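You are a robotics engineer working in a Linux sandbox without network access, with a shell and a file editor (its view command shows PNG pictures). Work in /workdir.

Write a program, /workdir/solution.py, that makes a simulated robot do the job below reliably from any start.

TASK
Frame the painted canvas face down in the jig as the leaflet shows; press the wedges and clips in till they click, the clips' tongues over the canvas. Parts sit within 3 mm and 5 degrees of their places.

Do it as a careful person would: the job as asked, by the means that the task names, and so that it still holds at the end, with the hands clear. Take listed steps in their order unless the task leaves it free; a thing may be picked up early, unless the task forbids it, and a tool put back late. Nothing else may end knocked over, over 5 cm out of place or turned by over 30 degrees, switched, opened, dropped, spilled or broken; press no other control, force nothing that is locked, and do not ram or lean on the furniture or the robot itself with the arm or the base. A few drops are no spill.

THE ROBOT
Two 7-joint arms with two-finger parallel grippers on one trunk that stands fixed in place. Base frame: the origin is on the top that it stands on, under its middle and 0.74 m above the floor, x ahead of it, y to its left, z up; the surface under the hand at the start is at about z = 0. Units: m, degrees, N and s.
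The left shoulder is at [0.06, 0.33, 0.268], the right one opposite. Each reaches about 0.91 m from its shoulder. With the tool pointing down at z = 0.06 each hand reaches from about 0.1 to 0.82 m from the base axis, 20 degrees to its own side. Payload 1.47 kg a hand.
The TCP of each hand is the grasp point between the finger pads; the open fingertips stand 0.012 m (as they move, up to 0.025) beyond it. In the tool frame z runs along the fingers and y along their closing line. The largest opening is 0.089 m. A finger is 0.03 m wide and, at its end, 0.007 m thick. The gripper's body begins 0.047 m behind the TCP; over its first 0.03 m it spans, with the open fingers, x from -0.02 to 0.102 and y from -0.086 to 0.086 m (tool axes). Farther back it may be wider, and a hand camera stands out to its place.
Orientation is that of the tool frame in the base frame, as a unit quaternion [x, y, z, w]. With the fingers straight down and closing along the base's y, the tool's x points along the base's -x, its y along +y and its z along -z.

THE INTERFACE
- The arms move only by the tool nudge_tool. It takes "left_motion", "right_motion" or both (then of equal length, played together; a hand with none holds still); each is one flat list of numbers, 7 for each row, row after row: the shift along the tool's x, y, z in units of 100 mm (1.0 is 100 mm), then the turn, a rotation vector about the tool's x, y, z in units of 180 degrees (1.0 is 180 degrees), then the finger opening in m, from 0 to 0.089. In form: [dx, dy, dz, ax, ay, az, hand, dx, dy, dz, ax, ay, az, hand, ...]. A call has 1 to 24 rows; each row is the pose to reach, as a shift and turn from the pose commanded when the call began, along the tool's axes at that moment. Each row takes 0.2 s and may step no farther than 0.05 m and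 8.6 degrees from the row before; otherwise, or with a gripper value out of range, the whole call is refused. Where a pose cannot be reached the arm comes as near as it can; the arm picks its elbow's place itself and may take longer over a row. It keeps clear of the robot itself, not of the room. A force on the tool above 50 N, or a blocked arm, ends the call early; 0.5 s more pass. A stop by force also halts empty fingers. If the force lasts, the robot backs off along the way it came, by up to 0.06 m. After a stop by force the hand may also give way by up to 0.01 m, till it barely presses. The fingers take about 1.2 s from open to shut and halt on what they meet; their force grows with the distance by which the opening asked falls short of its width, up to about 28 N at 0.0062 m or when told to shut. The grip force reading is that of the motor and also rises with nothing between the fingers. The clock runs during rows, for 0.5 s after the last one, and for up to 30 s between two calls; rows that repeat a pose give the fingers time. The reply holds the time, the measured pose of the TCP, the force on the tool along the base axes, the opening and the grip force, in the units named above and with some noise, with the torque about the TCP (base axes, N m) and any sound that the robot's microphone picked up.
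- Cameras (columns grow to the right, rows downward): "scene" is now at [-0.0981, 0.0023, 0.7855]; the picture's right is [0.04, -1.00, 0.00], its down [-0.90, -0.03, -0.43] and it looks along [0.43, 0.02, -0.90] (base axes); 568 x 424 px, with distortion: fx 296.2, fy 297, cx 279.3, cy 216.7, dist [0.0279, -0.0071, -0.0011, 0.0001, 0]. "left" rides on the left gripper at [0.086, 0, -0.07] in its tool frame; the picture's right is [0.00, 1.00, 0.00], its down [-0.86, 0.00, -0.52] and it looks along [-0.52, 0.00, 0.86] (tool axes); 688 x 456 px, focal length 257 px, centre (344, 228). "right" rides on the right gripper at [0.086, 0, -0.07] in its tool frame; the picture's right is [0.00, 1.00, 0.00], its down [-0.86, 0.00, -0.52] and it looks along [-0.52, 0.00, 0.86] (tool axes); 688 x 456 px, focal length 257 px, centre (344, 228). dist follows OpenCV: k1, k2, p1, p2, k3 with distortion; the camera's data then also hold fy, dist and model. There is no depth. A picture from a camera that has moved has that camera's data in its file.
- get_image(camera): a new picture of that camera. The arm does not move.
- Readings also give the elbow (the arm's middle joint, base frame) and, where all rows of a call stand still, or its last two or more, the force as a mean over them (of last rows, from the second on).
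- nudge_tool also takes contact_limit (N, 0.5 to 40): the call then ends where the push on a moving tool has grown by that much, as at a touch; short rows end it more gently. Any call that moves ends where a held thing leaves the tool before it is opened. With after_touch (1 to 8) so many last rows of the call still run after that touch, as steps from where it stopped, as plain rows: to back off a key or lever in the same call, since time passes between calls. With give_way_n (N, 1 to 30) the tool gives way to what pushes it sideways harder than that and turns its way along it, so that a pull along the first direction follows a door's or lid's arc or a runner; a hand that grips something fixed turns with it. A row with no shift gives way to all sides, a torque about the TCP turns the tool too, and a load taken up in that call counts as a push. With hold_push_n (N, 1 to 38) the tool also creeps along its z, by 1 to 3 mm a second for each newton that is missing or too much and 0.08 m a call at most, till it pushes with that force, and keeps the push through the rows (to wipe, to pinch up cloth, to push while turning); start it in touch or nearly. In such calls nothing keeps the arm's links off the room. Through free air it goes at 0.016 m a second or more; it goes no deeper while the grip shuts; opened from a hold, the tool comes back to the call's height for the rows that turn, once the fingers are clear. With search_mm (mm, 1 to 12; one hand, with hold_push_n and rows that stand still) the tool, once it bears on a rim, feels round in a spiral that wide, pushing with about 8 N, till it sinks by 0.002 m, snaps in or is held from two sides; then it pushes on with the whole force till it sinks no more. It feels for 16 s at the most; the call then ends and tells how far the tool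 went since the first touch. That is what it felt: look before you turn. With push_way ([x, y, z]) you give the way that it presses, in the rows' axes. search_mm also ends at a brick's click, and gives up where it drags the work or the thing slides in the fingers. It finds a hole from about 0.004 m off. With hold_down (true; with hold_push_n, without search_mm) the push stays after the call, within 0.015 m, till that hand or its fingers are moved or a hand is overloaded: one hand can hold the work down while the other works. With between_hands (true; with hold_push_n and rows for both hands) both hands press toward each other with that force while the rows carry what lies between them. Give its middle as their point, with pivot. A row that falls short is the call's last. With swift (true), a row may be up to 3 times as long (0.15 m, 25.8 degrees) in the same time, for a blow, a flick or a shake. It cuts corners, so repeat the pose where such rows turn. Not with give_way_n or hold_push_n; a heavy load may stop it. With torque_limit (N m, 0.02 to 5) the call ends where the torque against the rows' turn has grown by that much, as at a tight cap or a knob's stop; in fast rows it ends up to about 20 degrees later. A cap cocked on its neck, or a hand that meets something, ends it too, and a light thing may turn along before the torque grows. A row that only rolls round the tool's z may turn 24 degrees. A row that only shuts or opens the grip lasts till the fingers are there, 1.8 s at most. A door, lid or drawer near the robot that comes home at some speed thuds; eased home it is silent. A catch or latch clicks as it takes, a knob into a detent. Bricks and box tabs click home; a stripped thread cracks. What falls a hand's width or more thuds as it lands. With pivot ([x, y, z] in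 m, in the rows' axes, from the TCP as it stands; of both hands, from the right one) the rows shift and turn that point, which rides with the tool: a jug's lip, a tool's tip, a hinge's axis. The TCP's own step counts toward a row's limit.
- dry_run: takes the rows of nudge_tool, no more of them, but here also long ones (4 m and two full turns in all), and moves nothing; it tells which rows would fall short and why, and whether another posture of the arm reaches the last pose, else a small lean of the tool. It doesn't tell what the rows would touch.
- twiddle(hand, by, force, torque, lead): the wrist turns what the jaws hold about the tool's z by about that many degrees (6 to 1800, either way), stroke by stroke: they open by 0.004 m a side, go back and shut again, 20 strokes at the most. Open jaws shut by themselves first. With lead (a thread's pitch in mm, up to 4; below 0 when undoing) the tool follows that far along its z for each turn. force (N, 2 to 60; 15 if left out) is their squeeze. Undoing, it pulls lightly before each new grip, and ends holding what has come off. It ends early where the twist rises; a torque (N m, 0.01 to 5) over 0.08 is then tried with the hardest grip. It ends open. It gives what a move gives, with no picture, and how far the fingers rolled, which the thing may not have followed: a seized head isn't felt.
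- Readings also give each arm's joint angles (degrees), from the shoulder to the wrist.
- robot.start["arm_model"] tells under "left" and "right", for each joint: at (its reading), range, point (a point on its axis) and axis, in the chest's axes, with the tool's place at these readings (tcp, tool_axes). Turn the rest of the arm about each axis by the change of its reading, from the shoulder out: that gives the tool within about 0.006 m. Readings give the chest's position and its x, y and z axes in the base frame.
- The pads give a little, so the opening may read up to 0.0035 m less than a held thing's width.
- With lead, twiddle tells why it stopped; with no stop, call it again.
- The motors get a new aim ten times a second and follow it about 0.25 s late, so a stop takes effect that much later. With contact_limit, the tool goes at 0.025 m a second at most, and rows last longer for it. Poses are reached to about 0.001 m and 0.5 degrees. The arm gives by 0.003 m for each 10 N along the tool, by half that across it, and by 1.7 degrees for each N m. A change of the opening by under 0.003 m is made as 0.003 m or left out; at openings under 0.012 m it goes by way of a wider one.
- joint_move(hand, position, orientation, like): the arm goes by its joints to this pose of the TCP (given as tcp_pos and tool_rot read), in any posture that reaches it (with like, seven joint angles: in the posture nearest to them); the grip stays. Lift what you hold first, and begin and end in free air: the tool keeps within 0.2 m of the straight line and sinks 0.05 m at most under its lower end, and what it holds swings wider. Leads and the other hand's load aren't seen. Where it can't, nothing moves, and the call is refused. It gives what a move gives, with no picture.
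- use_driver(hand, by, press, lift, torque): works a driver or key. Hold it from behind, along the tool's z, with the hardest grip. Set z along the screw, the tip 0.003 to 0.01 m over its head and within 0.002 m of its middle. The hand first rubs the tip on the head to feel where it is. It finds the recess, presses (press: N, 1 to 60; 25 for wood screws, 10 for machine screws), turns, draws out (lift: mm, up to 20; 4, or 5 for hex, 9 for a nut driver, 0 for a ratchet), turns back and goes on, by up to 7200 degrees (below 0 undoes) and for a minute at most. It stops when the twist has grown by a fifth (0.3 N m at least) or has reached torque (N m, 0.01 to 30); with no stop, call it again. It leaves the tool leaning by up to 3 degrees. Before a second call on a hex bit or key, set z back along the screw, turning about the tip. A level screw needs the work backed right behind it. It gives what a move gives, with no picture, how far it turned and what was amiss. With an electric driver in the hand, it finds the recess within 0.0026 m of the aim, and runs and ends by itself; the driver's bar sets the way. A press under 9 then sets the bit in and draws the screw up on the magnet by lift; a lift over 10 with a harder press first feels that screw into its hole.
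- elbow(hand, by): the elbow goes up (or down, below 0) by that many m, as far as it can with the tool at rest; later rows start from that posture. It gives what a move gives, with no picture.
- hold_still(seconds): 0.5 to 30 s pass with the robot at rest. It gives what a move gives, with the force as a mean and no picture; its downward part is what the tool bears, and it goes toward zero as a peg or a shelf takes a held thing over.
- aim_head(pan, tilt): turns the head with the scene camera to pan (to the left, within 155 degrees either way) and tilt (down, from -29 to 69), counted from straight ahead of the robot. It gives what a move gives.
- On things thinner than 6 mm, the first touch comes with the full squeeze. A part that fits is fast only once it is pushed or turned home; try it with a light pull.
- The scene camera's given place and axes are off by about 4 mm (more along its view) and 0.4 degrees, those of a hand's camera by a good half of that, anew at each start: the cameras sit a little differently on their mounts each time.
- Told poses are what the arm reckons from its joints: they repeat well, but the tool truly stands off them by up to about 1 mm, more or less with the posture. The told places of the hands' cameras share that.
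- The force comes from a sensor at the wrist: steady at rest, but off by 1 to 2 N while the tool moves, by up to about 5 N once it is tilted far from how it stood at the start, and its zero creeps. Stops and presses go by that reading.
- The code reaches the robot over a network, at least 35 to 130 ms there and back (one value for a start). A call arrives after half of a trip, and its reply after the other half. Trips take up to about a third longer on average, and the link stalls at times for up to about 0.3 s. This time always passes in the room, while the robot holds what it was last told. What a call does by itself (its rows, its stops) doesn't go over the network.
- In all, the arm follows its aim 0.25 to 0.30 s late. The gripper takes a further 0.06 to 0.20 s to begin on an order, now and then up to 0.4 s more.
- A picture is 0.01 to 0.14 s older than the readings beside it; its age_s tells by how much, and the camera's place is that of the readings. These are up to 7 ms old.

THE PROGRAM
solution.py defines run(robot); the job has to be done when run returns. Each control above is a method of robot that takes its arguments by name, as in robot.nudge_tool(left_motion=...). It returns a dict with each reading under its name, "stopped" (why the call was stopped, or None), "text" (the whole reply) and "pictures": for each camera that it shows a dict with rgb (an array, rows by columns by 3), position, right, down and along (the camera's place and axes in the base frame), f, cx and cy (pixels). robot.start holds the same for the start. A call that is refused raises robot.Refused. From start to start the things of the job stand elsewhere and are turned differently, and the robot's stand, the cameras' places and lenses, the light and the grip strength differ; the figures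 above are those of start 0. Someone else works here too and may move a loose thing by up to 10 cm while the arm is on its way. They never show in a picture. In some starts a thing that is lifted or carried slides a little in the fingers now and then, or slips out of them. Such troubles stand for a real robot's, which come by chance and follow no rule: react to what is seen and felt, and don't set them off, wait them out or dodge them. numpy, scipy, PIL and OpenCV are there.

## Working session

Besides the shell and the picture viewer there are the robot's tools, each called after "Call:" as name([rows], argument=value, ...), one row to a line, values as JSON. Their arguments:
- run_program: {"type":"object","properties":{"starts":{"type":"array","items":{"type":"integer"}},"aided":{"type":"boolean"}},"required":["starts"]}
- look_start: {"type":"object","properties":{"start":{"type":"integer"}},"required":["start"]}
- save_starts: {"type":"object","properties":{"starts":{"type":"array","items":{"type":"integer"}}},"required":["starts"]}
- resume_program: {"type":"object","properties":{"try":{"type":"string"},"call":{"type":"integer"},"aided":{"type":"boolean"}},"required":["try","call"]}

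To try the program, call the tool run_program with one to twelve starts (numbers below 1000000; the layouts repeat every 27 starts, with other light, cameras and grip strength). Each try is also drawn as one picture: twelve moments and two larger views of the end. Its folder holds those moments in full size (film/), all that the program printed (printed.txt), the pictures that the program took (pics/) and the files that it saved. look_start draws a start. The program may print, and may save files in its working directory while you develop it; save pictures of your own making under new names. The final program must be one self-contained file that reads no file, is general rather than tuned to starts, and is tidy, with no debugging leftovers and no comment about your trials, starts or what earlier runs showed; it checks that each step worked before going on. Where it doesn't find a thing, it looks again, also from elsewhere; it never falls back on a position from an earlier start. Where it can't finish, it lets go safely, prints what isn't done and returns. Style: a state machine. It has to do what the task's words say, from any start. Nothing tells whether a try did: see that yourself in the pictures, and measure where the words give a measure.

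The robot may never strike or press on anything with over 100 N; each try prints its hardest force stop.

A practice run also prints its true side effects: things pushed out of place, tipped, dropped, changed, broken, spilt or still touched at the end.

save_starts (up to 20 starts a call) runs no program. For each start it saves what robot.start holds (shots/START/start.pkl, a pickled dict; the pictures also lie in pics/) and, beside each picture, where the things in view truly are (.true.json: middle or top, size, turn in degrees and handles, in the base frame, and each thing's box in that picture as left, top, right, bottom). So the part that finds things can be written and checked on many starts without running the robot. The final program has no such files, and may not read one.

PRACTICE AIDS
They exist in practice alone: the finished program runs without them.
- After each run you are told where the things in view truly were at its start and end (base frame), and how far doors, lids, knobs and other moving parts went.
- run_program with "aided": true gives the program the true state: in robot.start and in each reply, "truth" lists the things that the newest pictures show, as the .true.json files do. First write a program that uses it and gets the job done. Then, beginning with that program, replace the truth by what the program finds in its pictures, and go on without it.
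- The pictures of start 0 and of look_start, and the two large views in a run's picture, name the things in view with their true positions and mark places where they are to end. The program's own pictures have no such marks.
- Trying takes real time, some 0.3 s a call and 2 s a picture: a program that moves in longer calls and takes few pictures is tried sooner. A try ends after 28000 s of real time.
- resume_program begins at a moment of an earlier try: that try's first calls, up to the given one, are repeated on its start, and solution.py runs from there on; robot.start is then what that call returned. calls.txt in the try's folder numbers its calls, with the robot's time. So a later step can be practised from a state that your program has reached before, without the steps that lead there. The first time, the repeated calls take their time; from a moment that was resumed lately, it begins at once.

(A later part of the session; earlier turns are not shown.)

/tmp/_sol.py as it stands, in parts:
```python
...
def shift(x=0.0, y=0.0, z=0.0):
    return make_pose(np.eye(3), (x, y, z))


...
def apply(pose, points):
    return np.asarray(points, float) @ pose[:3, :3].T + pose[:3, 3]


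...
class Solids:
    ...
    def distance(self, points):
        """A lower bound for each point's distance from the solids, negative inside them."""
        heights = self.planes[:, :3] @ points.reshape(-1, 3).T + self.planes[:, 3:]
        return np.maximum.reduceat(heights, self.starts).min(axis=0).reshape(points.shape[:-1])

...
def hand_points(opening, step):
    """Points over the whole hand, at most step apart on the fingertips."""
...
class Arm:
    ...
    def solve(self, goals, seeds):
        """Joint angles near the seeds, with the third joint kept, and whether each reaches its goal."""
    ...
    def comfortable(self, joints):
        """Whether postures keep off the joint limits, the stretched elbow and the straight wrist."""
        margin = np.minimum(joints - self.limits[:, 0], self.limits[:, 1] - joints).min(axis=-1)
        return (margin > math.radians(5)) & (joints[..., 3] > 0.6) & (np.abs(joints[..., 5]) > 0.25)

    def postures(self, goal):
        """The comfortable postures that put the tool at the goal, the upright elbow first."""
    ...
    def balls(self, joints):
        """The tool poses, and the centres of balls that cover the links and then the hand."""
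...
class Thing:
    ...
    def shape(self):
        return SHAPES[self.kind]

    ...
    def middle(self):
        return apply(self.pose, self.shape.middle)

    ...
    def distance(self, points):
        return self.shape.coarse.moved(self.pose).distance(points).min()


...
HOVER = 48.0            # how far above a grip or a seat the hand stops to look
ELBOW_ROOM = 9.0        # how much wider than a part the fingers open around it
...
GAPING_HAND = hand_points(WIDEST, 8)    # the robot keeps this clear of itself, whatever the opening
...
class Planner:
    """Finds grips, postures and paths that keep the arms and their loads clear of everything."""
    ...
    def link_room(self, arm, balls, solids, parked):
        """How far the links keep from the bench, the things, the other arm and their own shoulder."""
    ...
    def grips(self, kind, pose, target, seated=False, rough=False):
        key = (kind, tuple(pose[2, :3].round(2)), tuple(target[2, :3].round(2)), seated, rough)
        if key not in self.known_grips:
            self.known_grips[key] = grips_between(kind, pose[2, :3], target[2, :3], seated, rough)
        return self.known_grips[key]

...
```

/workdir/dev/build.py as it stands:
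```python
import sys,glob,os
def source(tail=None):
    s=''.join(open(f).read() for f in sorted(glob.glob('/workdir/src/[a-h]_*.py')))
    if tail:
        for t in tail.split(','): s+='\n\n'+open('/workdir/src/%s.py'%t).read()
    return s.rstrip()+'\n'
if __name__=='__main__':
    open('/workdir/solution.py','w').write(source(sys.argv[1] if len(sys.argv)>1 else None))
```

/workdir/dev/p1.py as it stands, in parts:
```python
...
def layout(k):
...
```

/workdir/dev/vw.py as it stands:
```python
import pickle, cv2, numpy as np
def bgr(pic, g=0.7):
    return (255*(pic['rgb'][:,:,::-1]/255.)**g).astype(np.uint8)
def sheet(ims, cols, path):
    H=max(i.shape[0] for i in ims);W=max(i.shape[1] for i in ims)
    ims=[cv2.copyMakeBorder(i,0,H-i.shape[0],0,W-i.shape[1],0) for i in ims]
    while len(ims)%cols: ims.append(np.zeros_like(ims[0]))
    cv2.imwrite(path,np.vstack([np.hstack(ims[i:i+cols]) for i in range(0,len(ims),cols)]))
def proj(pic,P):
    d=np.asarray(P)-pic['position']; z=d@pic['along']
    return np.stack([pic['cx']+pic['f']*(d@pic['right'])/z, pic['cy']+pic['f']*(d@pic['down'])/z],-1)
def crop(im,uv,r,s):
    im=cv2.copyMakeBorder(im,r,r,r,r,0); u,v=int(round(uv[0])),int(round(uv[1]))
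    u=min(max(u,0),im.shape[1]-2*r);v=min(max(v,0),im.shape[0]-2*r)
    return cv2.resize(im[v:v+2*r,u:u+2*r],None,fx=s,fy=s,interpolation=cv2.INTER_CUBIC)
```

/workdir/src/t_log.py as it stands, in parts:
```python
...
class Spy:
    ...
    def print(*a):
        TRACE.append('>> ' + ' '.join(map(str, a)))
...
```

```bash
cd /workdir; cat src/b_shapes.py; cat dev/p2.py dev/p1.py dev/t35.py dev/ts.sh; cat src/t_x.py; cat src/t_log.py
```

```text
# ------------------------------------------------------------------ the things of the job

PLATE_TOP, STOP_TOP = 12.0, 19.1
FRAME_HALF, BACK_WIDTH, BACK_TOP, LIP_TOP = 107.0, 30.0, 17.25, 7.0
POCKET_ALONG, POCKET_FLOOR, HOLE_INSET = 25.5, 7.3, 15.0
WEDGE_HEIGHT, PIN_LENGTH, CLIP_TOP = 15.0, 8.0, 12.0
CANVAS_HALF, CANVAS_OPENING, CANVAS_DEPTH, PAD_TOP = 75.6, 42.5, 17.0, 4.0
BLOCK_TOP, BLOCK_HOLES = 14.0, (-77.5, -26.0, 26.0, 77.5)
QUARTERS = [turn(Z, 90 * k) for k in range(4)]


def jig_shape():
    """A plate with two stops on each side; the origin is under its middle."""
    plate = box((-123.6, 123.6), (-123.6, 123.6), (0, PLATE_TOP))
    section = [(107.4, PLATE_TOP), (120.5, PLATE_TOP), (120.5, STOP_TOP), (109, STOP_TOP), (107.4, 16.3)]
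    stops = [apply(quarter, [(x, side * y, z) for x, z in section for y in (50, 99.7)])
             for quarter in QUARTERS for side in (-1, 1)]
    return Shape([plate] + stops, 4.0)


def moulding_shape():
    """Back up and rebate toward +y; the origin is under the middle of the outer edge."""
    def mitred(width):
        return [(s * (FRAME_HALF - y), y) for s in (-1, 1) for y in (0, width)]

    def from_corner(along, deep):
        return np.array([FRAME_HALF - (along + deep) / 2 ** 0.5, (along - deep) / 2 ** 0.5])

    near_neck, far_neck = (from_corner(POCKET_ALONG + s * 3.25, 0) for s in (-1, 1))
    near_end, far_end = (from_corner(POCKET_ALONG + s * 6.2, 11.25) for s in (-1, 1))
    foot, inner, mirror = np.array([near_end[0], 0]), mitred(BACK_WIDTH)[3], np.array([-1, 1])
    tip = np.array([(FRAME_HALF, 0), near_neck, near_end, foot])
    bands = [np.array([foot, near_end, far_end]), np.array([far_end, far_neck, inner])]
    tops = [tip, tip * mirror] + [np.r_[band, band * mirror] for band in bands]
    lower = [prism(mitred(37), 0, LIP_TOP), prism(mitred(BACK_WIDTH), LIP_TOP, POCKET_FLOOR)]
    return Shape(lower + [prism(top, POCKET_FLOOR, BACK_TOP) for top in tops], 2.0,
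                 lines=loop(circle(3.3, 0, HOLE_INSET, 16), BACK_TOP),
                 coarse=[lower[0], prism(mitred(BACK_WIDTH), LIP_TOP, BACK_TOP)])


def wedge_shape():
    """A bow tie along x with a bevelled foot; the origin is under its waist."""
    outline = np.array([(0, -2.9), (0, 2.9), (10.85, -5.8), (10.85, 5.8)])
    foot = np.array([(0, -1.9), (0, 1.9), (9.8, -4.5), (9.8, 4.5)])
    half = np.r_[prism(outline, 2.7, WEDGE_HEIGHT), np.c_[foot, np.zeros(4)]]
    halves = [half, half * (-1, 1, 1)]
    return Shape(halves, 1.0, coarse=[np.concatenate(halves)])


def canvas_shape():
    """Face down; the origin is in the middle of the painted face."""
    outer, inner = CANVAS_HALF, CANVAS_OPENING
    bar = prism([(outer, -outer), (outer, outer), (inner, inner), (inner, -inner)], 4.5, CANVAS_DEPTH)
    return Shape([box((-outer, outer), (-outer, outer), (0, 4.5))] + [apply(q, bar) for q in QUARTERS],
                 3.0, lines=loop(circle(50.3 * 2 ** 0.5, sides=4), CANVAS_DEPTH))


def clip_shape():
    """Tongue along +x and pin down; the origin is at the root of the pin."""
    body, tongue = box((-8, 8), (-8, 8), (0, CLIP_TOP)), box((8, 28), (-8, 8), (7.5, 10.4))
    pin = np.r_[prism(circle(2.3), -6, 0), prism(circle(1.0), -PIN_LENGTH, -6)]
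    return Shape([body, tongue, pin], 1.0, coarse=[body, tongue, box((-2, 2), (-2, 2), (-PIN_LENGTH, 0))])


def block_shape():
    """A bar along x with four holes that hold clips upright."""
    holes = [line for x in BLOCK_HOLES for line in loop(circle(3.8, x, sides=16), BLOCK_TOP)]
    return Shape([box((-99.4, 99.4), (-19.5, 19.5), (0, BLOCK_TOP))], 3.0, lines=holes)


def leaflet_shape():
    """A board that leans back toward +x on a prop; the origin is in the middle of its foot."""
    board = [(x + thick, y, z) for x, z in ((0, 0), (147, 264)) for y in (-211, 211) for thick in (0, 3)]
    return Shape([board], 10.0, coarse=[board + [(200, y, 0) for y in (-211, 211)]])


SHAPES = {'jig': jig_shape(), 'moulding': moulding_shape(), 'wedge': wedge_shape(),
          'canvas': canvas_shape(), 'clip': clip_shape(), 'block': block_shape(),
          'leaflet': leaflet_shape(), 'pad': Shape([box((-87.5, 87.5), (-87.5, 87.5), (0, PAD_TOP))], 6.0)}
SYMMETRIES = {'jig': QUARTERS, 'canvas': QUARTERS, 'pad': QUARTERS,
              'wedge': QUARTERS[::2], 'block': QUARTERS[::2]}


def likenesses(kind, pose):
    """All poses in which a thing of this kind looks the same as in the given one."""
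    return [pose @ symmetry for symmetry in SYMMETRIES.get(kind, QUARTERS[:1])]


def nearest_likeness(kind, pose, reference):
    return max(likenesses(kind, pose), key=lambda p: np.trace(p[:3, :3].T @ reference[:3, :3]))


# ------------------------------------------------------------------ the hand, in the tool frame

WIDEST, FINGER_HALF, FINGER_THICK, PAD_LENGTH = 89.0, 15.0, 7.3, 37.0


def tip_reach(opening):
    """How far the fingertips stand beyond the TCP; the fingers swing on parallel links."""
    return math.sqrt(55.0 ** 2 - (opening / 2 - 9.0) ** 2) - 30.0


def finger_corners(opening):
    """The tip, pad, knuckle and links of both fingers, each as the corners of a convex solid."""
    gap, tip, wide = opening / 2, tip_reach(opening), (-FINGER_HALF, FINGER_HALF)
    pieces = [box(wide, (gap, gap + FINGER_THICK), (tip - 18, tip)),
              box(wide, (gap, gap + 12), (tip - PAD_LENGTH, tip - 17)),
              box((-12, 12), (gap + 2, gap + 17), (tip - 50, tip - PAD_LENGTH)),
              np.r_[box((-12, 12), (gap + 2, gap + 17), (tip - 48,)),
                    box((-12, 12), (12, 62 + gap / 4), (-53, -70))]]
    return [piece * (1, side, 1) for piece in pieces for side in (-1, 1)]


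def grid_over(corners, step):
    """Points over the faces of the box that holds these corners."""
    low, high = corners.min(axis=0), corners.max(axis=0)
    points = box(*[np.linspace(a, b, int((b - a) / step) + 2) for a, b in zip(low, high)])
    return points[((points == low) | (points == high)).any(axis=1)]


HAND_BODY = np.concatenate([grid_over(box((-20, 102), (-48, 48), (-77, -47)), 25),
                            grid_over(box((-38, 104), (-48, 48), (-150, -77)), 35),
                            grid_over(box((-38, 38), (-64, 64), (-140, -77)), 35),
                            grid_over(box((-57, -38), (-19, 19), (-140, -81)), 20)])


def hand_points(opening, step):
    """Points over the whole hand, at most step apart on the fingertips."""
    pieces = finger_corners(opening)
    links = [piece[:4] + share * (piece[4::2] - piece[:4]) for piece in pieces[6:] for share in (0.5, 1)]
    return np.concatenate([grid_over(piece, step) for piece in pieces[:2]]
                          + [grid_over(piece, 2.5 * step) for piece in pieces[2:6]]
                          + pieces[6:] + links + [HAND_BODY])


# offline planner over all truth layouts, compact
from p1 import *
import multiprocessing as mp, io
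def one(k):
    sc=layout(k);pl=Planner(sc);t0=time.time();out='%d %s'%(k,sc.missing() or '')
    park={a:a.joints for a in sc.arms};tmax=0
    for kind in ('moulding','wedge','canvas','clip'):
        for _ in range(20):
            loose=[t for t in sc.of_kind(kind) if not t.seat or t.seat[0]=='block']
            loose.sort(key=lambda t:t.seat is None)
            if not loose or (kind!='moulding' and len([t for t in sc.of_kind('moulding') if t.seat])<4): break
            t=time.time();pl.forget();m=None
            m=pl.next_move(kind);n=0
            tmax=max(tmax,time.time()-t)
            if not m: out+=' STUCK %s %s'%(kind,[t.middle.round()[:2] for t in loose]);break
            a=m.arm;a.width=m.grip.width;note=''
            try:
                pl.path(a,m.pick,pl.outline(a));a.joints=m.pick
                pl.path(a,m.place,pl.outline(a,(m.thing.shape,inverse(m.grip.pose))),[m.thing],True)
            except Trouble as e: note=' NOPATH'
            a.joints=park[a]
            lean=[round(math.degrees(math.acos(-(p@m.grip.pose)[2,2]))) for p in (m.thing.pose,m.target)]
            if note or m.seat is None or (m.cost>5 and m.seat[0]!='block') or m.cost>8:
                out+=' |%s%s n%d %s%s w%.0f l%d,%d%s c%.0f%s'%(kind[:2],tuple(map(int,m.thing.middle[:2])),n,a.name[0],m.seat[0][:2] if m.seat else 'mat',m.grip.width,*lean,' ROUGH'*m.grip.pinch.rough,m.cost,note)
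            m.thing.pose,m.thing.seat=m.target,m.seat
    return out+' T%d/%d'%(tmax,time.time()-t0)
if __name__=='__main__':
    for o in mp.Pool(2).imap(one,map(int,sys.argv[1:])): print(o,flush=True)
from tr import *
def layout(k):
    vs,T=start_views(k);arms=[v.arm for v in vs];sc=Scene(arms);rng=np.random.default_rng(k)
    for t in T:
        kk,P=truth_pose(t)
        if kk=='clip': P=shift(P[0,3],P[1,3])@turn(Z,rng.uniform(0,360))@resting('clip',Y*rng.choice([-1,1]))
        if kk in SHAPES: sc.things.append(Thing(kk,P,1,seat=FIXED if kk=='pad' else None))
    b=sc.one('block').pose[:3,3];sc.things.append(Thing('jig',shift(b[0]-45,b[1]-420),1))
    sc.on_mat=(sc.cells[:,0]<700)&(sc.cells[:,1]<b[1]+230)&(sc.cells[:,1]>b[1]-1050)
    for a in arms:
        a.joints=a.postures(shift(300, a.side * 620, 330) @ turn(Z, 180 + a.side * 50) @ DOWNWARD)[0];a.pose=a.forward(a.joints[None])[0][0]
    return sc
if __name__=='__main__':
  for k in map(int,sys.argv[1:]):
    sc=layout(k);pl=Planner(sc);print('==',k,sc.one('jig').middle,sc.missing());t0=time.time()
    park={a:a.joints for a in sc.arms}
    for kind in ('moulding','wedge','canvas','clip'):
        for _ in range(20):
            loose=[t for t in sc.of_kind(kind) if not t.seat or t.seat[0]=='block']
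            if not loose or (kind!='moulding' and len([t for t in sc.of_kind('moulding') if t.seat])<4): break
            t=time.time();pl.forget();m=None
            for n in (1,2,3,4):
                ms=[]
                for th in loose:
                    ms+=filter(None,[pl.chain(th,th.pose,sc.open_seats(th),n)])
                    if ms: break
                if ms: m=ms[0];break
            if not m: print('STUCK',kind,[t.middle for t in loose],round(time.time()-t,1));break
            t1=time.time();a=m.arm;a.width=m.grip.width
            try:
                p1=pl.path(a,m.pick,pl.outline(a));a.joints=m.pick
                p2=pl.path(a,m.place,pl.outline(a,(m.thing.shape,inverse(m.grip.pose))),[m.thing],True)
            except Trouble as e: print(e);p1=p2=[]
            a.joints=park[a]
            lean=[round(math.degrees(math.acos(-(p@m.grip.pose)[2,2]))) for p in (m.thing.pose,m.target)]
            print(kind[:4],m.thing.middle.round(),'n',n,a.name[0],m.seat or m.target[:2,3].round(),'w',m.grip.width,'lean',lean,'short %.1f cost %.1f'%(m.grip.short,m.cost),'q3',np.degrees([m.pick[2],m.place[2]]).round(),'hops',len(p1),len(p2),'t %.1f %.1f'%(t1-t,time.time()-t1))
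            m.thing.pose,m.thing.seat=m.target,m.seat
    print('total',round(time.time()-t0))
from lg import *
L=Log('027_start19');j=L.job(L.D['states'][-1][2]);t=time.time();m=j.planner.next_move('clip');print(m.cost,m.grip.width,(m.thing.pose@m.grip.pose)[:3],time.time()-t)
#!/bin/bash
# very compact log: approaches, troubles, odd numbers
python3 - "$@" <<'P'
import sys,glob,re
for r in sys.argv[1:]:
  for f in sorted(glob.glob('/workdir/runs/%s/trace.txt'%r)):
    out=[];ns=0
    for l in open(f):
        l=l.strip()
        if l.startswith('== search'): ns+=1;continue
        m=re.match(r"== approach @(\d+) cpu\d+ (\w+) \[ *(-?\d+)\. +(-?\d+)\..*?\]->(.*) (\w+) w(\d+) cost(.*)",l)
        if m or 'Trouble' in l or 'Not done' in l or 'Error' in l:
            if ns: out.append(' S%d'%ns);ns=0
        if m:
            t=m[5];t=t[2:4]+t[-2] if t[0]=='(' else 'mat'
            out.append(' |%s %s(%s,%s)>%s %s%s c%s'%(m[1],m[2][:2],m[3],m[4],t,m[6][0],m[7] if m[2] in('clip','wedge') else '',m[8]))
        elif l.startswith('>> gap'):
            g=l.split(')')[1].split()
            if int(g[0]): out.append(' t'+g[0])
        elif l.startswith('>> feel'):
            if abs(float(l.split()[2]))>1.8: out.append(' f'+l.split()[2])
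        elif l.startswith('>> put False'): out.append(' PUT?')
        elif l.startswith(('>> 32','>> 38')): out.append(' N'+l[3:5])
        elif 'Trouble' in l or 'Not done' in l or 'Error' in l: out.append(' !'+l.replace('>> Trouble: the ','')[:45])
        elif 'heard' in l and 'snap' not in l: out.append(' h:'+l.split('heard')[1][3:25])
    print(f.split('/')[3],''.join(out),'S%d'%ns if ns else '')
P
def STOP(job,name): return job.troubles>8 or job.sweeps>1 or job.plans>90
import pickle, time, copy, os, functools, traceback
np.set_printoptions(precision=2, suppress=True, linewidth=170)
TRACE, LOOKS = [], []
class Spy:
    def __init__(self, robot):
        self._r, self.n, self.start, self.Refused, self.truth = robot, 0, robot.start, robot.Refused, None
    def __getattr__(self, name):
        if name.startswith('_'): raise AttributeError(name)
        f = getattr(self._r, name)
        def call(**k):
            self.n += 1
            try:
                r = f(**k)
            except self.Refused as e:
                TRACE.append('%d %s REFUSED %s' % (self.n, name, e)); raise
            self.truth = r.get('truth', self.truth)
            if name != 'get_image':
                h = k.get('hand') or ('left' if 'left_motion' in k else 'right')
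                o = {a: b for a, b in k.items() if 'motion' not in a and a not in ('hand', 'position', 'orientation', 'like')}
                extra = {a: b for a, b in r.items() if not a.startswith(('left', 'right', 'chest', 'head', 'stopped')) and a not in ('t', 'text', 'pictures', 'truth', 'stopped')}
                TRACE.append('%d t%.0f %s %s %s p%s F%s w%.1f %s %s' % (self.n, r['t'], name[:5], h[0], ' '.join('%s=%s' % (a[:4], b) for a, b in o.items()), (1000 * np.array(r[h + '_tcp_pos'])).round(1), np.round(r[h + '_ft_force'], 1), 1000 * r[h + '_grip_width'], ('TOUCH' if 'as was asked' in (r['stopped'] or '') else r['stopped'] or ''), extra or ''))
                if os.environ.get('TXT') or 'click' in r['text'] or 'thud' in r['text'] or 'search_mm' in k: TRACE.append('   TXT ' + ' | '.join(l for l in r['text'].split('\n') if not l.startswith(('left_', 'right_', 'chest', 'head', 't:')) and 'truth' not in l)[:500])
            return r
        return call
def snapshot(job):
    arms = {a.name: {k: copy.deepcopy(v) for k, v in a.__dict__.items() if k not in ('robot', 'reply')} for a in job.arms}
    things = [dict(t.__dict__) for t in job.scene.things]
    m = job.move and dict(job.move.__dict__, thing=job.scene.things.index(job.move.thing) if job.move.thing in job.scene.things else None, arm=job.move.arm.name, grip=dict(job.move.grip.__dict__, pinch=dict(job.move.grip.pinch.__dict__)))
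    rest = {k: v for k, v in job.__dict__.items() if k not in ('arms', 'scene', 'planner', 'views', 'move', 'leads') and not callable(v)}
    return copy.deepcopy(dict(arms=arms, things=things, move=m, rest=rest, on_mat=job.scene.on_mat, lost=[dict(t.__dict__) for t in job.scene.lost], leads=[dict(t.__dict__) for t in job.leads], banned=job.planner.banned))
def ungrip(g):
    p = Pinch(**g['pinch']) if 'pinch' in g else Pinch(Y, Z, g['width'], [])
    return Grip(g['pose'], p, g['short'], g['cost'])
def restore(job, s):
    s = copy.deepcopy(s)
    for a in job.arms: a.__dict__.update(s['arms'][a.name])
    job.scene.things = []
    for t in s['things']:
        x = Thing(t['kind'], t['pose']); x.__dict__.update(t); job.scene.things.append(x)
    job.scene.lost = [Thing(**t) for t in s.get('lost', [])]; job.planner.banned = s.get('banned', []); job.leads = [Thing(**t) for t in s.get('leads', [])]
    job.scene.on_mat = s['on_mat']; job.__dict__.update(s['rest'])
    m = s['move']
    job.move = m and m['thing'] is not None and Move(**dict(m, thing=job.scene.things[m['thing']], arm=next(a for a in job.arms if a.name == m['arm']), grip=ungrip(m['grip']))) or None
STATES = "survey calibrate choose search approach grasp carry sight feel set_down insert square release press check inspect leave recover put_back give_up nudge clear drag".split()
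def d6(a,b): return untwist(inverse(a)@b)*[1,1,1,57.3,57.3,57.3]
def run(robot):
    global print
    spy, states, t0 = Spy(robot), [], time.process_time()
    resume = globals().get('RESUME')
    if resume:
        old = pickle.load(open('/workdir/runs/%s/log.pkl' % resume[0], 'rb'))
        now, spy.start = robot.start, old['start']
    job = Job(spy)
    real_print = print
    def print(*a):
        TRACE.append('>> ' + ' '.join(map(str, a)))
    look = Arm.look
    def spied(arm):
        s = snapshot(job); v = look(arm)
        LOOKS.append(dict(n=spy.n, state=states[-1][1], arm=arm.name, told=v.told, opening=v.opening, focal=v.focal, centre=v.centre, snap=s, truth=spy.truth))
        TRACE.append('%d look %s' % (spy.n, arm.name))
        return v
    Arm.look = spied
    def wrap(name, f):
        @functools.wraps(f)
        def state():
            states.append((spy.n, name, snapshot(job))); m = job.move
            TRACE.append('== %s @%d cpu%.0f' % (name, spy.n, time.process_time() - t0) + (' %s %s->%s %s w%.0f cost%.1f' % (m.thing.kind, m.thing.middle.round(), m.seat or m.target[:2, 3].round(), m.arm.name, m.grip.width, m.cost) if name == 'approach' else ''))
            if globals().get('STOP') and STOP(job, name): return None
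            return f()
        return state
    for name in STATES:
        if hasattr(job, name): setattr(job, name, wrap(name, getattr(job, name)))
    first = job.survey
    if resume:
        n, name, s = [x for x in old['states'] if x[0] == resume[1] and (len(resume) < 3 or x[1] == resume[2])][0]
        restore(job, s); spy.n = n; first = getattr(job, name)
        for a in job.arms: a.note(now); a.aim = a.__dict__.get("aim") if "aim" in s["arms"][a.name] else a.pose
    try:
        job.run(first)
    except Exception:
        print(traceback.format_exc())
    states.append((spy.n, 'choose', snapshot(job)))
    open('trace.txt', 'w').write('\n'.join(TRACE) + '\n')
    pickle.dump(dict(looks=LOOKS, states=states, start=spy.start), open('log.pkl', 'wb'))
    real_print('\n'.join(l[3:160] for l in TRACE if l.startswith('>> ') and ('Not done' in l or 'Trouble' in l or 'Traceback' in l or 'done' in l))[-900:])
    real_print('calls', spy.n, 'looks', len(LOOKS), 'cpu', round(time.process_time() - t0), 'troubles', job.troubles)
```

```bash
cd /workdir; sed -n 122,250p src/e_scene.py; cat dev/tr.py dev/lg.py
```

```text
    for heading in headings:
        stencil = np.zeros((2 * half + 1,) * 2, np.float32)
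        for patch, value in patches:
            corners = np.array(patch) @ turn(Z, heading)[:2, :2].T / MAP_STEP + half
            cv2.fillPoly(stencil, [np.rint(16 * corners).astype(np.int32)], value, shift=4)
        stencil /= np.where(stencil > 0, (stencil > 0).sum(), 2 * (stencil < 0).sum())
        answers.append(cv2.filter2D(chart, -1, stencil, borderType=cv2.BORDER_CONSTANT))
    answers, poses = np.array(answers), []
    for _ in range(count):
        index, row, column = np.unravel_index(answers.argmax(), answers.shape)
        if answers[index, row, column] < 0.55:
            break
        poses.append(shift(*points[row, column, :2], PAD_TOP * (kind == 'canvas')) @ turn(Z, headings[index]))
        similar = np.abs((np.array(headings) - headings[index] + 45) % 90 - 45) < 25
        answers[similar, max(row - 6, 0):row + 7, max(column - 6, 0):column + 7] = -1
    return poses


def edge_answers(view, pixels, known):
    """For eight directions, how much each of these pixels looks like a new edge across that direction."""
    slopes = np.array([sample_image(slope, pixels) for slope in view.slopes])
    normals = circle(1.0, sides=16)[:8]
    sizes = np.linalg.norm(np.tensordot(normals, slopes, 1), axis=3)
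    answers = ramp(sizes, 2, 6) * (sizes / (sizes.max(axis=0) + 1e-6)) ** 4
    answers = np.where(view.at(known, pixels), 0.4, answers).astype(np.float32)
    return np.array([cv2.GaussianBlur(cv2.dilate(answer, np.ones((2, 2), np.uint8)), (3, 3), 0) for answer in answers])


def blobs(view, marked):
    """The middle pixel, mask and area of each patch of marked pixels that may be a small part."""
    marked = cv2.morphologyEx(marked.astype(np.uint8), cv2.MORPH_OPEN, np.ones((3, 3), np.uint8))
    _, labels, stats, centres = cv2.connectedComponentsWithStats(marked)
    for label in range(1, len(centres)):
        spot = view.ground(centres[label], 8)
        area = stats[label, cv2.CC_STAT_AREA] * (view.project(spot)[1] / view.focal) ** 2
        if 70 < area < 2500 and np.linalg.norm(spot - view.eye) < 600:
            yield centres[label], labels == label, area


def small_poses(kind, view, evidence, pixel, height, count=4):
    """The likeliest poses of a small part near a pixel, by its outline and its edges."""
    shape, spot = SHAPES[kind], view.ground(pixel, height + 8)
    half = int(1.3 * view.focal * shape.radius / view.project(spot)[1]) + 4
    scale = min(1.0, 30 / half)
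    size, reach = round(half * scale), round(0.6 * half * scale)
    cells = np.arange(-size - reach, size + reach + 1) / scale
    pixels = pixel + np.stack(np.meshgrid(cells, cells), axis=-1)
    patch = sample_image(evidence, pixels)
    windows = sliding_window_view(edge_answers(view, pixels, evidence == 0), (2 * reach + 1,) * 2, axis=(1, 2))
    trials = []
    for up, heading in itertools.product(RESTS[kind], range(0, 360, 12)):
        pose = shift(*spot[:2]) @ turn(Z, heading) @ resting(kind, up, height)
        stencil = np.zeros((2 * size + 1,) * 2, np.uint8)
        for corners in shape.corner_sets:
            outline = (view.project(apply(pose, corners))[0] - pixel) * scale + size
            cv2.fillConvexPoly(stencil, cv2.convexHull(np.rint(16 * outline).astype(np.int32)), 1, shift=4)
        weights = 2.0 * stencil - cv2.dilate(stencil, np.ones((5, 5), np.uint8))
        answer = cv2.matchTemplate(patch, weights.astype(np.float32), cv2.TM_CCORR) / np.abs(weights).sum()
        chosen, outline = shape.edges_seen(apply(inverse(pose), view.eye), 3)
        ends = [view.project(apply(pose, shape.points[chosen] + k * shape.tangents[chosen]))[0] for k in (0, 1)]
        along = ends[1] - ends[0]
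        directions = (np.arctan2(along[:, 0], -along[:, 1]) % np.pi * 8 / np.pi).astype(int) % 8
        column, row = np.rint((ends[0] - pixel) * scale + size).astype(int).clip(0, 2 * size).T
        weights = np.linalg.norm(along, axis=1) * np.where(outline, 1.0, 0.3)
        answer = answer + 2 * np.tensordot(weights / weights.sum(), windows[directions, row, column], 1)
        _, value, _, corner = cv2.minMaxLoc(answer)
        moved = view.ground(pixel + cells[np.array(corner) + size], height + 8) - spot
        trials.append((value, shift(*moved) @ pose))
    poses = []
    for value, pose in sorted(trials, key=lambda trial: -trial[0])[:40]:
        if len(poses) < count and value > 1.0 and all(
                apart(nearest_likeness(kind, pose, other), other)[1] > 25 for other in poses):
            poses.append(pose)
    return poses


class Scene:
    """The things found so far, kept up to date with every picture."""

    def __init__(self, arms):
        self.arms, self.things, self.lost = arms, [], []
        self.snags = []         # the seats that a part would not go into
        self.posts = [prism(circle(66, *arm.base[:2]), 0, 340) for arm in arms]
        self.posts += [box((arm.base[0] - 115, arm.base[0]), arm.base[1] + (-30, 30) * np.ones(2), (0, 70))
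                       for arm in arms]
        self.posts.append(prism(circle(52), 0, 800, circle(60, -50)))
        self.fixed = Solids.around(self.posts)
        self.cells = box(np.arange(-60, 760, 20), np.arange(-900, 901, 20), (0,))
        self.on_mat = np.zeros(len(self.cells), bool)

    def of_kind(self, kind):
        return [thing for thing in self.things if thing.kind == kind]

    def one(self, kind):
        return max(self.of_kind(kind), key=lambda thing: thing.score, default=None)

    def missing(self):
        """The kinds of which too few have been found for certain."""
        sure = [thing.kind for thing in self.things if thing.kind not in SMALL or thing.seat or thing.merit > GOOD_MATCH]
        return [kind for kind, count in COUNTS.items() if sure.count(kind) < count]

    def seated(self, seat):
        return next((thing for thing in self.things if thing.seat == seat), None)

    def seat_pose(self, seat):
        """Where a part belongs. Seats are (kind, number), and ('block', hole) holds a clip for a while."""
        kind, number = seat
        if kind == 'block':
            return self.one('block').pose @ shift(BLOCK_HOLES[number], 0, BLOCK_TOP)
        if kind == 'moulding':
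            return self.one('jig').pose @ QUARTERS[number] @ shift(0, -FRAME_HALF - 0.1, PLATE_TOP)
        sides = [self.seated(('moulding', k)).pose for k in range(4)]
        if kind == 'clip':
            return sides[number] @ shift(0, HOLE_INSET, BACK_TOP) @ turn(Z, 90)
        if kind == 'wedge':
            inset = POCKET_ALONG / 2 ** 0.5
            return mean_pose([sides[number] @ shift(FRAME_HALF - inset, inset, POCKET_FLOOR) @ turn(Z, 45),
                              sides[(number + 1) % 4] @ shift(inset - FRAME_HALF, inset, POCKET_FLOOR) @ turn(Z, -45)])
        return mean_pose([side @ shift(0, FRAME_HALF, LIP_TOP) @ quarter.T for side, quarter in zip(sides, QUARTERS)])

    def open_seats(self, thing):
        """The (pose, seat, cost) of every way to put a part into a seat that nothing else is in."""
        kind, loose = thing.kind, [other for other in self.things if other.loose and other is not thing]
        seats = [(kind, number) for number in range(COUNTS[kind]) if not self.seated((kind, number))]
        return [(pose, seat, 4.0 * self.snags.count(seat))
                for seat in seats for pose in likenesses(kind, self.seat_pose(seat))
                if all(other.distance(apply(shift(z=lift) @ pose, thing.shape.skin)) > -2.5
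                       for other in loose for lift in (0, 8, 16))]

from S import *
import json,os,glob
class Rb:
    class Refused(Exception): pass
def truth_pose(t):
    n=t['name'];c=np.array(t['centre'])*1000;y=t['yaw']
    B=shift(c[0],c[1],t['foot_top_z'][0]*1000)@turn(Z,y)
    if n=='frame molding': return 'moulding',B@shift(0,-18.5,0)
    if n=='corner wedge': return 'wedge',B@turn(Z,45)
    if n=='painted canvas': return 'canvas',B
    if n=='felt pad': return 'pad',B
    if n=='clip block': return 'block',B@turn(Z,90)
    if n=='framing leaflet': return 'leaflet',B@turn(Z,90)@shift(-95,0,0)
    if n=='canvas clip': return 'clip',B
    return n,B
def start_views(k):
    rb=Rb(); rb.start=pickle.load(open('/workdir/shots/%d/start.pkl'%k,'rb'))
    out=[]
    for n in ('left','right'):
        a=Arm(rb,n); out.append(View(a,rb.start['pictures'][n]))
    T={}
    for f in glob.glob('/workdir/shots/%d/pics/*.true.json'%k):
        for t in json.load(open(f))['things']: T[(t['name'],tuple(t['centre']))]=t
    return out,list(T.values())
def draw(view,things,scale=1.0,screens=()):
    im=cv2.resize(bgr(dict(rgb=view.rgb)),None,fx=scale,fy=scale,interpolation=cv2.INTER_CUBIC)
    for t in things:
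        e=match_edges(view,t.shape,t.pose,2,screens)
        if not len(e.points): continue
        uv=(view.project(e.points)[0]+.5)*scale
        for u,v in uv.astype(int): im[min(v,im.shape[0]-1),min(u,im.shape[1]-1)]=(255,255,0)
        cv2.putText(im,'%s %.2f'%(t.kind[:2],t.score),tuple(uv.min(0).astype(int)),0,0.4,(0,255,255))
    return im
def compare(scene,T):
    out=[];used=set()
    for t in T:
        k,P=truth_pose(t)
        if k not in SHAPES or k=='pad': continue
        c=np.array(t['centre'])*1000 if k!='leaflet' else apply(P,SHAPES[k].middle)
        cand=sorted(scene.of_kind(k),key=lambda x:np.linalg.norm((x.middle-c)[:2]))
        if not cand or np.linalg.norm((cand[0].middle-c)[:2])>20: out.append('MISS %s%s'%(k[:4],c[:2].round()));continue
        x=cand[0];used.add(x);d=np.linalg.norm((x.middle-c)[:2])
        ang=apart(nearest_likeness(k,x.pose,P),P)[1] if k!='clip' else 0
        out.append('%s %.0f/%.0f/%.2f'%(k[:2],d,ang,x.score)+(' up%s'%x.pose[2,:3].round() if k=='clip' and abs(x.pose[2,1])<.9 or k=='wedge' and x.pose[2,2]<.9 else ''))
    for x in scene.things:
        if x not in used and x.kind!='pad': out.append(('' if x.kind=='jig' else 'EXTRA ')+'%s%s %.2f'%(x.kind[:4],x.middle[:2].round(),x.score))
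    return ', '.join(out)
def log_views(path):
    D=pickle.load(open(path,'rb'));rb=Rb();rb.start=D['start']
    arms={n:Arm(rb,n) for n in ('left','right')};vs=[];T={}
    for l in D['log']:
        a=arms[l['hand']];a.note(l['reply']);vs.append(View(a,l['pic']))
        for t in l.get('truth') or []: T[(t['name'],tuple(t['centre']))]=t
    return list(arms.values()),vs,list(T.values()),D
from tr import *
from PIL import Image
exec(open('/workdir/src/t_log.py').read().split('STATES =')[0].replace('np.set_printoptions','#'))
class Log:
    def __init__(s,run):
        s.dir=sorted(glob.glob('/workdir/runs/%s*'%run))[0]; s.D=pickle.load(open(s.dir+'/log.pkl','rb'))
        s.looks={l['n']:l for l in s.D['looks']}
        s.files=sorted(glob.glob(s.dir+'/pics/*_left.png')+glob.glob(s.dir+'/pics/*_right.png'),key=lambda f:int(os.path.basename(f).split('_')[0]))
        s.files=[f for f in s.files if not os.path.basename(f).startswith('000_')][-len(s.looks):]
        s.files=dict(zip(s.looks,s.files))
    def job(s,snap):
        rb=Rb();rb.start=s.D['start'];j=Job(rb);restore(j,snap);return j
    def state(s,n,name=None):
        return s.job([x for x in s.D['states'] if x[0]==n and name in (None,x[1])][0][2])
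    def at(s,n,job=None):
        l=s.looks[n];j=job or s.job(l['snap']);a=next(a for a in j.arms if a.name==l['arm'])
        cam=l['told']@a.mount;a.pose=shift(*-a.error)@l['told'];a.width=l['opening']
        pic=dict(rgb=np.array(Image.open(s.files[n]).convert('RGB')),right=cam[:3,0],down=cam[:3,1],along=cam[:3,2],position=cam[:3,3]/1000,f=l['focal'],cx=l['centre'][0]+.5,cy=l['centre'][1]+.5)
        return j,View(a,pic)
    def after(s,n):
        return s.job([x for x in s.D['states'] if x[0]>=n][0][2])
    def truth(s,n): return s.looks[n]['truth']
def zoom(view,things,centre,half=60,scale=5,screens=(),dots=True):
    c=view.project(np.asarray(centre,float))[0];u0,v0=int(c[0]-half),int(c[1]-half)
    im=cv2.warpAffine(bgr(dict(rgb=view.rgb)),np.array([[scale,0,(.5-u0)*scale-.5],[0,scale,(.5-v0)*scale-.5]]),(int(2*half*scale),)*2,flags=cv2.INTER_CUBIC)
    im=(255*(im/255.)**0.7).astype(np.uint8)
    for t in things if dots else []:
        e=match_edges(view,t.shape,t.pose,2,screens)
        if len(e.points):
            for u,v in (view.project(e.points)[0]+.5-(u0,v0))*scale: cv2.circle(im,(int(u),int(v)),1,(255,255,0),-1)
    return im
def d6(a,b): return untwist(inverse(a)@b)*[1,1,1,57.3,57.3,57.3]
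```

```bash
cd /workdir/dev; cat S.py; python3 build.py; cat > t38.py <<'E'
from p1 import *
from collections import Counter
k=int(sys.argv[1]);xy=np.array(list(map(float,sys.argv[2:4])))
sc=layout(k);pl=Planner(sc)
th=min(sc.things,key=lambda t:np.linalg.norm(t.middle[:2]-xy));print(th.kind,th.middle,th.pose[:3,0])
print([(t.kind,t.middle[:2].round()) for t in sc.things if t is not th and t.distance(th.middle[None])<150])
print(np.degrees(sc.arms[1].limits))
def why(arm,tool,width,without,hover=HOVER):
    points = apply(tool, np.concatenate([hand_points(width + gap, 3.5) for gap in {0, ELBOW_ROOM * (width > 0)}]))
    points = points + np.array([0, 10, hover])[:, None, None] * Z
    near = [thing for thing in sc.things if thing not in without and np.linalg.norm(thing.middle - tool[:3, 3]) < thing.shape.radius + 230]
    if points[...,2].min()<0.5: return 'floor'
    gaping = apply(tool, GAPING_HAND) + np.array([0, hover])[:, None, None] * Z
    if sc.fixed.distance(gaping).min()-3<1.5: return 'post'
    for t in near:
        if t.distance(points)<1.5: return 'thing '+t.kind
    low=arm.postures(tool)
    if not len(low): return 'noposture'
    high,reached=arm.solve(shift(z=hover)@tool,low)
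    if not (reached&arm.comfortable(high)).any(): return 'high'
    solids=sc.solids(without)
    links = np.minimum(*(pl.link_room(arm, arm.balls(joints)[1], solids, True) for joints in (low, high)))
    if links.max()<=0:
        return 'links %d'%(round(links.max()/5)*5)
    return 'ok'
for rough in (False,True):
  for arm in sc.arms:
    c=Counter()
    for g in pl.grips(th.kind,th.pose,th.pose,False,rough):
        tool=th.pose@g.pose
        c[(round(math.degrees(math.acos(-tool[2,2]))),why(arm,tool,g.width,[th]))]+=1
    print(rough,arm.name,sorted(c.items()))
E
python3 t38.py 4 126 263; python3 t38.py 23 163 351
```

```text
import build,linecache,pickle,time,sys
_s=build.source(); open('/tmp/_sol.py','w').write(_s)
exec(compile(_s,'/tmp/_sol.py','exec'))
from vw import bgr,sheet,crop
np.set_printoptions(precision=2,suppress=True,linewidth=170)
wedge [126.  263.    7.5] [0.68 0.73 0.  ]
[('moulding', array([355.,  99.])), ('moulding', array([208., 182.])), ('block', array([350., 320.]))]
[[-175.  175.]
 [-116.  118.]
 [-175.  175.]
 [  -3.  181.]
 [-175.  175.]
 [ -95.  178.]
 [-175.  175.]]
False left [((0, 'post'), 4), ((15, 'post'), 8), ((25, 'high'), 1), ((25, 'post'), 7), ((35, 'post'), 3), ((35, 'thing moulding'), 1), ((50, 'floor'), 2), ((50, 'noposture'), 1), ((50, 'post'), 1)]
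False right [((0, 'post'), 4), ((15, 'post'), 8), ((25, 'links -30'), 1), ((25, 'post'), 7), ((35, 'post'), 3), ((35, 'thing moulding'), 1), ((50, 'floor'), 2), ((50, 'links -40'), 1), ((50, 'post'), 1)]
True left [((0, 'post'), 54), ((15, 'post'), 108), ((25, 'high'), 7), ((25, 'post'), 101), ((35, 'post'), 99), ((35, 'thing moulding'), 9), ((50, 'floor'), 54), ((50, 'noposture'), 1), ((50, 'post'), 53)]
True right [((0, 'post'), 54), ((15, 'post'), 108), ((25, 'links -30'), 6), ((25, 'links -35'), 1), ((25, 'post'), 101), ((35, 'post'), 99), ((35, 'thing moulding'), 9), ((50, 'floor'), 54), ((50, 'links -35'), 1), ((50, 'post'), 53)]
wedge [163.  351.    7.5] [-0.16 -0.99  0.  ]
[('wedge', array([252., 260.])), ('block', array([350., 320.]))]
[[-175.  175.]
 [-116.  118.]
 [-175.  175.]
 [  -3.  181.]
 [-175.  175.]
 [ -95.  178.]
 [-175.  175.]]
False left [((0, 'post'), 4), ((15, 'post'), 8), ((25, 'high'), 1), ((25, 'post'), 7), ((35, 'post'), 3), ((35, 'thing block'), 1), ((50, 'floor'), 2), ((50, 'high'), 1), ((50, 'post'), 1)]
False right [((0, 'post'), 4), ((15, 'post'), 8), ((25, 'links -25'), 1), ((25, 'post'), 7), ((35, 'post'), 3), ((35, 'thing block'), 1), ((50, 'floor'), 2), ((50, 'links -35'), 1), ((50, 'post'), 1)]
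True left [((0, 'post'), 54), ((15, 'noposture'), 5), ((15, 'post'), 103), ((25, 'high'), 10), ((25, 'post'), 98), ((35, 'links -5'), 2), ((35, 'links 0'), 3), ((35, 'post'), 97), ((35, 'thing block'), 6), ((50, 'floor'), 54), ((50, 'high'), 9), ((50, 'post'), 45)]
True right [((0, 'post'), 54), ((15, 'links -40'), 3), ((15, 'noposture'), 2), ((15, 'post'), 103), ((25, 'links -20'), 1), ((25, 'links -25'), 2), ((25, 'noposture'), 7), ((25, 'post'), 98), ((35, 'noposture'), 5), ((35, 'post'), 97), ((35, 'thing block'), 6), ((50, 'floor'), 54), ((50, 'links -35'), 2), ((50, 'noposture'), 7), ((50, 'post'), 45)]
```

```bash
cd /workdir/dev; ./ts.sh '027_start4' '027_start23' '027_start19'; ls ../runs | tr '\n' ' '; grep -n -A14 "approach.*wedge \[ *12" ../runs/027_start4/trace.txt | cut -c1-230 | head -70
```

```text
027_start4  |47 mo(355,98)>mo2 l c0.0 !fingers met something above the moulding S1 |57 mo(291,108)>mo2 r c0.0 |76 mo(208,182)>mo1 r c0.1 |93 mo(343,-358)>mo0 r c0.4 |110 mo(268,-292)>mo3 l c0.7 |130 we(467,-32)>we0 l12 c1.0 |151 we(412,449)>we1 l12 c1.0 |173 we(126,263)>we2 l22 c8.4 !left arm did not get through: it fell short |182 we(85,36)>mat r12 c7.7 |199 we(300,80)>we2 l12 c0.9 |223 we(125,262)>mat l24 c19.9 !left arm did not get through: it fell short |232 we(125,262)>mat l24 c20.6 !left arm did not get through: it fell short S1 |247 we(125,262)>we3 l22 c8.4 !left arm did not get through: it fell short |258 we(125,262)>mat l24 c19.9 !left arm did not get through: it fell short |268 we(125,262)>mat l24 c20.2 !left arm did not get through: it fell short S18
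027_start23  |46 mo(318,75)>mo2 l c0.0 |65 mo(315,-279)>mo0 l c0.1 |82 mo(323,175)>mo1 r c0.2 |102 mo(337,-357)>mo3 r c0.8 |119 we(462,159)>we1 r12 c1.0 |140 we(252,260)>we2 r12 c1.5 |161 we(509,191)>we0 r12 c1.3 |183 we(163,351)>mat l24 c18.9 !left arm did not get through: it fell short S1 |196 we(163,351)>mat l24 c18.9 !left arm did not get through: it fell short S18
027_start19  |48 mo(225,137)>mo2 r c0.0 |65 mo(359,-225)>mo0 l c0.1 |86 mo(265,209)>mo1 r c0.1 |106 mo(88,-210)>mat r c16.8 |121 mo(140,-559)>mo3 r c1.7 |139 we(472,335)>we2 l12 c1.0 |163 we(317,293)>we0 l12 c1.4 t1 |191 we(429,276)>we3 l22 c6.3 |216 we(78,67)>mat r12 c6.8 |234 we(262,119)>we1 r12 c0.9 |255 ca(361,-445)>ca0 r c0.2 t1 |276 cl(239,433)>bl0 l36 c7.2 |296 cl(230,376)>cl3 l16 c2.7 |319 cl(26,170)>bl0 l36 c10.1 |341 cl(218,374)>cl1 l16 c2.8 |364 cl(250,302)>mat r36 c9.6 |382 cl(279,139)>bl2 r36 c3.9 |400 cl(338,371)>cl2 l16 c0.4 S18
001_start0 004_start1 005_start1 006_start0 006_start22 007_start1 008_start1 009_start1 010_start1 011_start1 012_start1 013_start1 014_start1 015_start1 016_start1 017_start1 018_start1 019_start1 020_start1 020_start2 020_start3 021_start1 022_start1 023_start1 024_start1 024_start11 024_start13 024_start15 024_start16 024_start4 024_start5 024_start9 025_start21 026_start0 027_start1 027_start15 027_start19 027_start23 027_start4 027_start9 260:== approach @173 cpu32 wedge [126. 263.   7.]->('wedge', 2) left w22 cost8.4
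261-174 t306 nudge l  p[394.2 -11.1 105.9] F[ 0.  -0.2  0.2] w30.8  
262-175 joint_move REFUSED it found no way there; nothing moved
263-176 t307 joint l  p[253.8 112.3 107.1] F[-0.1  0.1  0.1] w30.8  
264-177 joint_move REFUSED it found no way there; nothing moved
265-178 t308 joint l  p[189.  184.3  96.7] F[0.3 0.1 0.2] w30.8  
266-179 joint_move REFUSED it found no way there; nothing moved
267-180 t313 nudge l cont=10.0 p[135.7 253.   84.5] F[0.3 0.  0.2] w30.8  
268->> Trouble: the left arm did not get through: it fell short
269-== recover @180 cpu32
270-181 t314 nudge l  p[135.4 253.4 109.9] F[ 0.2 -0.1  0.2] w30.8  
271-182 look left
272-== choose @182 cpu32
273-== approach @182 cpu36 wedge [85. 36.  7.]->[300.  80.] right w12 cost7.7
274-183 t320 nudge r  p[ 300.7 -620.5  329.9] F[0.1 0.1 0. ] w20.5  
--
340:== approach @223 cpu45 wedge [125. 262.   7.]->[300.  80.] left w24 cost19.9
341-224 t395 nudge l  p[215.3 -11.4 107.9] F[0.1 0.2 0.1] w32.9  
342-225 joint_move REFUSED it found no way there; nothing moved
343-226 t397 joint l  p[188.6 133.3  92.1] F[0.2 0.1 0.3] w32.9  
344-227 joint_move REFUSED it found no way there; nothing moved
345-228 t398 joint l  p[162.  199.3  85.3] F[ 0.2 -0.2  0.3] w32.9  
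346-229 joint_move REFUSED it found no way there; nothing moved
347-230 t402 nudge l cont=10.0 p[130.7 253.6  79.6] F[ 0.2 -0.2  0.2] w32.9  
348->> Trouble: the left arm did not get through: it fell short
349-== recover @230 cpu45
350-231 t403 nudge l  p[130.6 253.  109.8] F[0.1 0.  0. ] w32.9  
351-232 look left
352-== choose @232 cpu46
353:== approach @232 cpu50 wedge [125. 262.   7.]->[300.  80.] left w24 cost20.6
354-233 t408 nudge l  p[130.6 253.  109.7] F[ 0.2 -0.1  0.3] w32.9  
355-234 joint_move REFUSED it found no way there; nothing moved
356-235 joint_move REFUSED it found no way there; nothing moved
357-236 t410 joint l  p[129.5 256.5 105.4] F[ 0.3 -0.1  0.5] w32.9  
358-237 joint_move REFUSED it found no way there; nothing moved
359-238 t411 nudge l cont=10.0 p[129.8 256.9 103.8] F[0.2 0.1 0.4] w32.9  
360-239 joint_move REFUSED it found no way there; nothing moved
361-240 joint_move REFUSED it found no way there; nothing moved
362-241 t412 nudge l cont=10.0 p[129.8 256.9 103.8] F[0.4 0.3 0.3] w32.9  
363-242 joint_move REFUSED it found no way there; nothing moved
364-243 t412 nudge l cont=10.0 p[129.8 256.9 103.8] F[0.  0.2 0.4] w32.9  
365->> Trouble: the left arm did not get through: it fell short
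366-== recover @243 cpu50
367-244 look left
--
374:== approach @247 cpu52 wedge [125. 262.   7.]->('wedge', 3) left w22 cost8.4
375-248 t421 nudge l  p[300.7 620.8 330.1] F[0.  0.  0.3] w29.9  
376-249 t423 joint r  p[ 300.5 -620.5  330.2] F[-0.2  0.  -0.1] w20.7  
377-250 t425 joint l  p[198.7 260.1 112.6] F[0.3 0.3 0.3] w29.9  
378-251 joint_move REFUSED it found no way there; nothing moved
379-252 t426 joint l  p[162.  256.4  98.4] F[0.2 0.  0.5] w29.9  
380-253 joint_move REFUSED it found no way there; nothing moved
381-254 t427 joint l  p[145.1 257.4  90.9] F[0.1 0.1 0.4] w29.9  
382-255 joint_move REFUSED it found no way there; nothing moved
383-256 t428 nudge l cont=10.0 p[139.1 258.8  87.6] F[ 0.1 -0.1  0.4] w29.9  
384->> Trouble: the left arm did not get through: it fell short
385-== recover @256 cpu52
386-257 t429 nudge l  p[138.7 258.4 110.6] F[-0.1  0.1  0.2] w29.9  
387-258 look left
388-== choose @258 cpu52
389:== approach @258 cpu57 wedge [125. 262.   7.]->[300.  80.] left w24 cost19.9
390-259 t435 nudge l  p[138.7 258.4 110.5] F[-0.1  0.   0.3] w32.9  
391-260 joint_move REFUSED it found no way there; nothing moved
392-261 t437 joint l  p[138.  257.6 104.2] F[ 0.1 -0.1  0.5] w32.9  
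393-262 joint_move REFUSED it found no way there; nothing moved
394-263 joint_move REFUSED it found no way there; nothing moved
395-264 t438 nudge l cont=10.0 p[135.7 257.   98.8] F[ 0.3 -0.1  0.4] w32.9  
396-265 joint_move REFUSED it found no way there; nothing moved
397-266 t439 nudge l cont=10.0 p[135.7 257.1  98.8] F[ 0.3 -0.2  0.4] w32.9  
398->> Trouble: the left arm did not get through: it fell short
```

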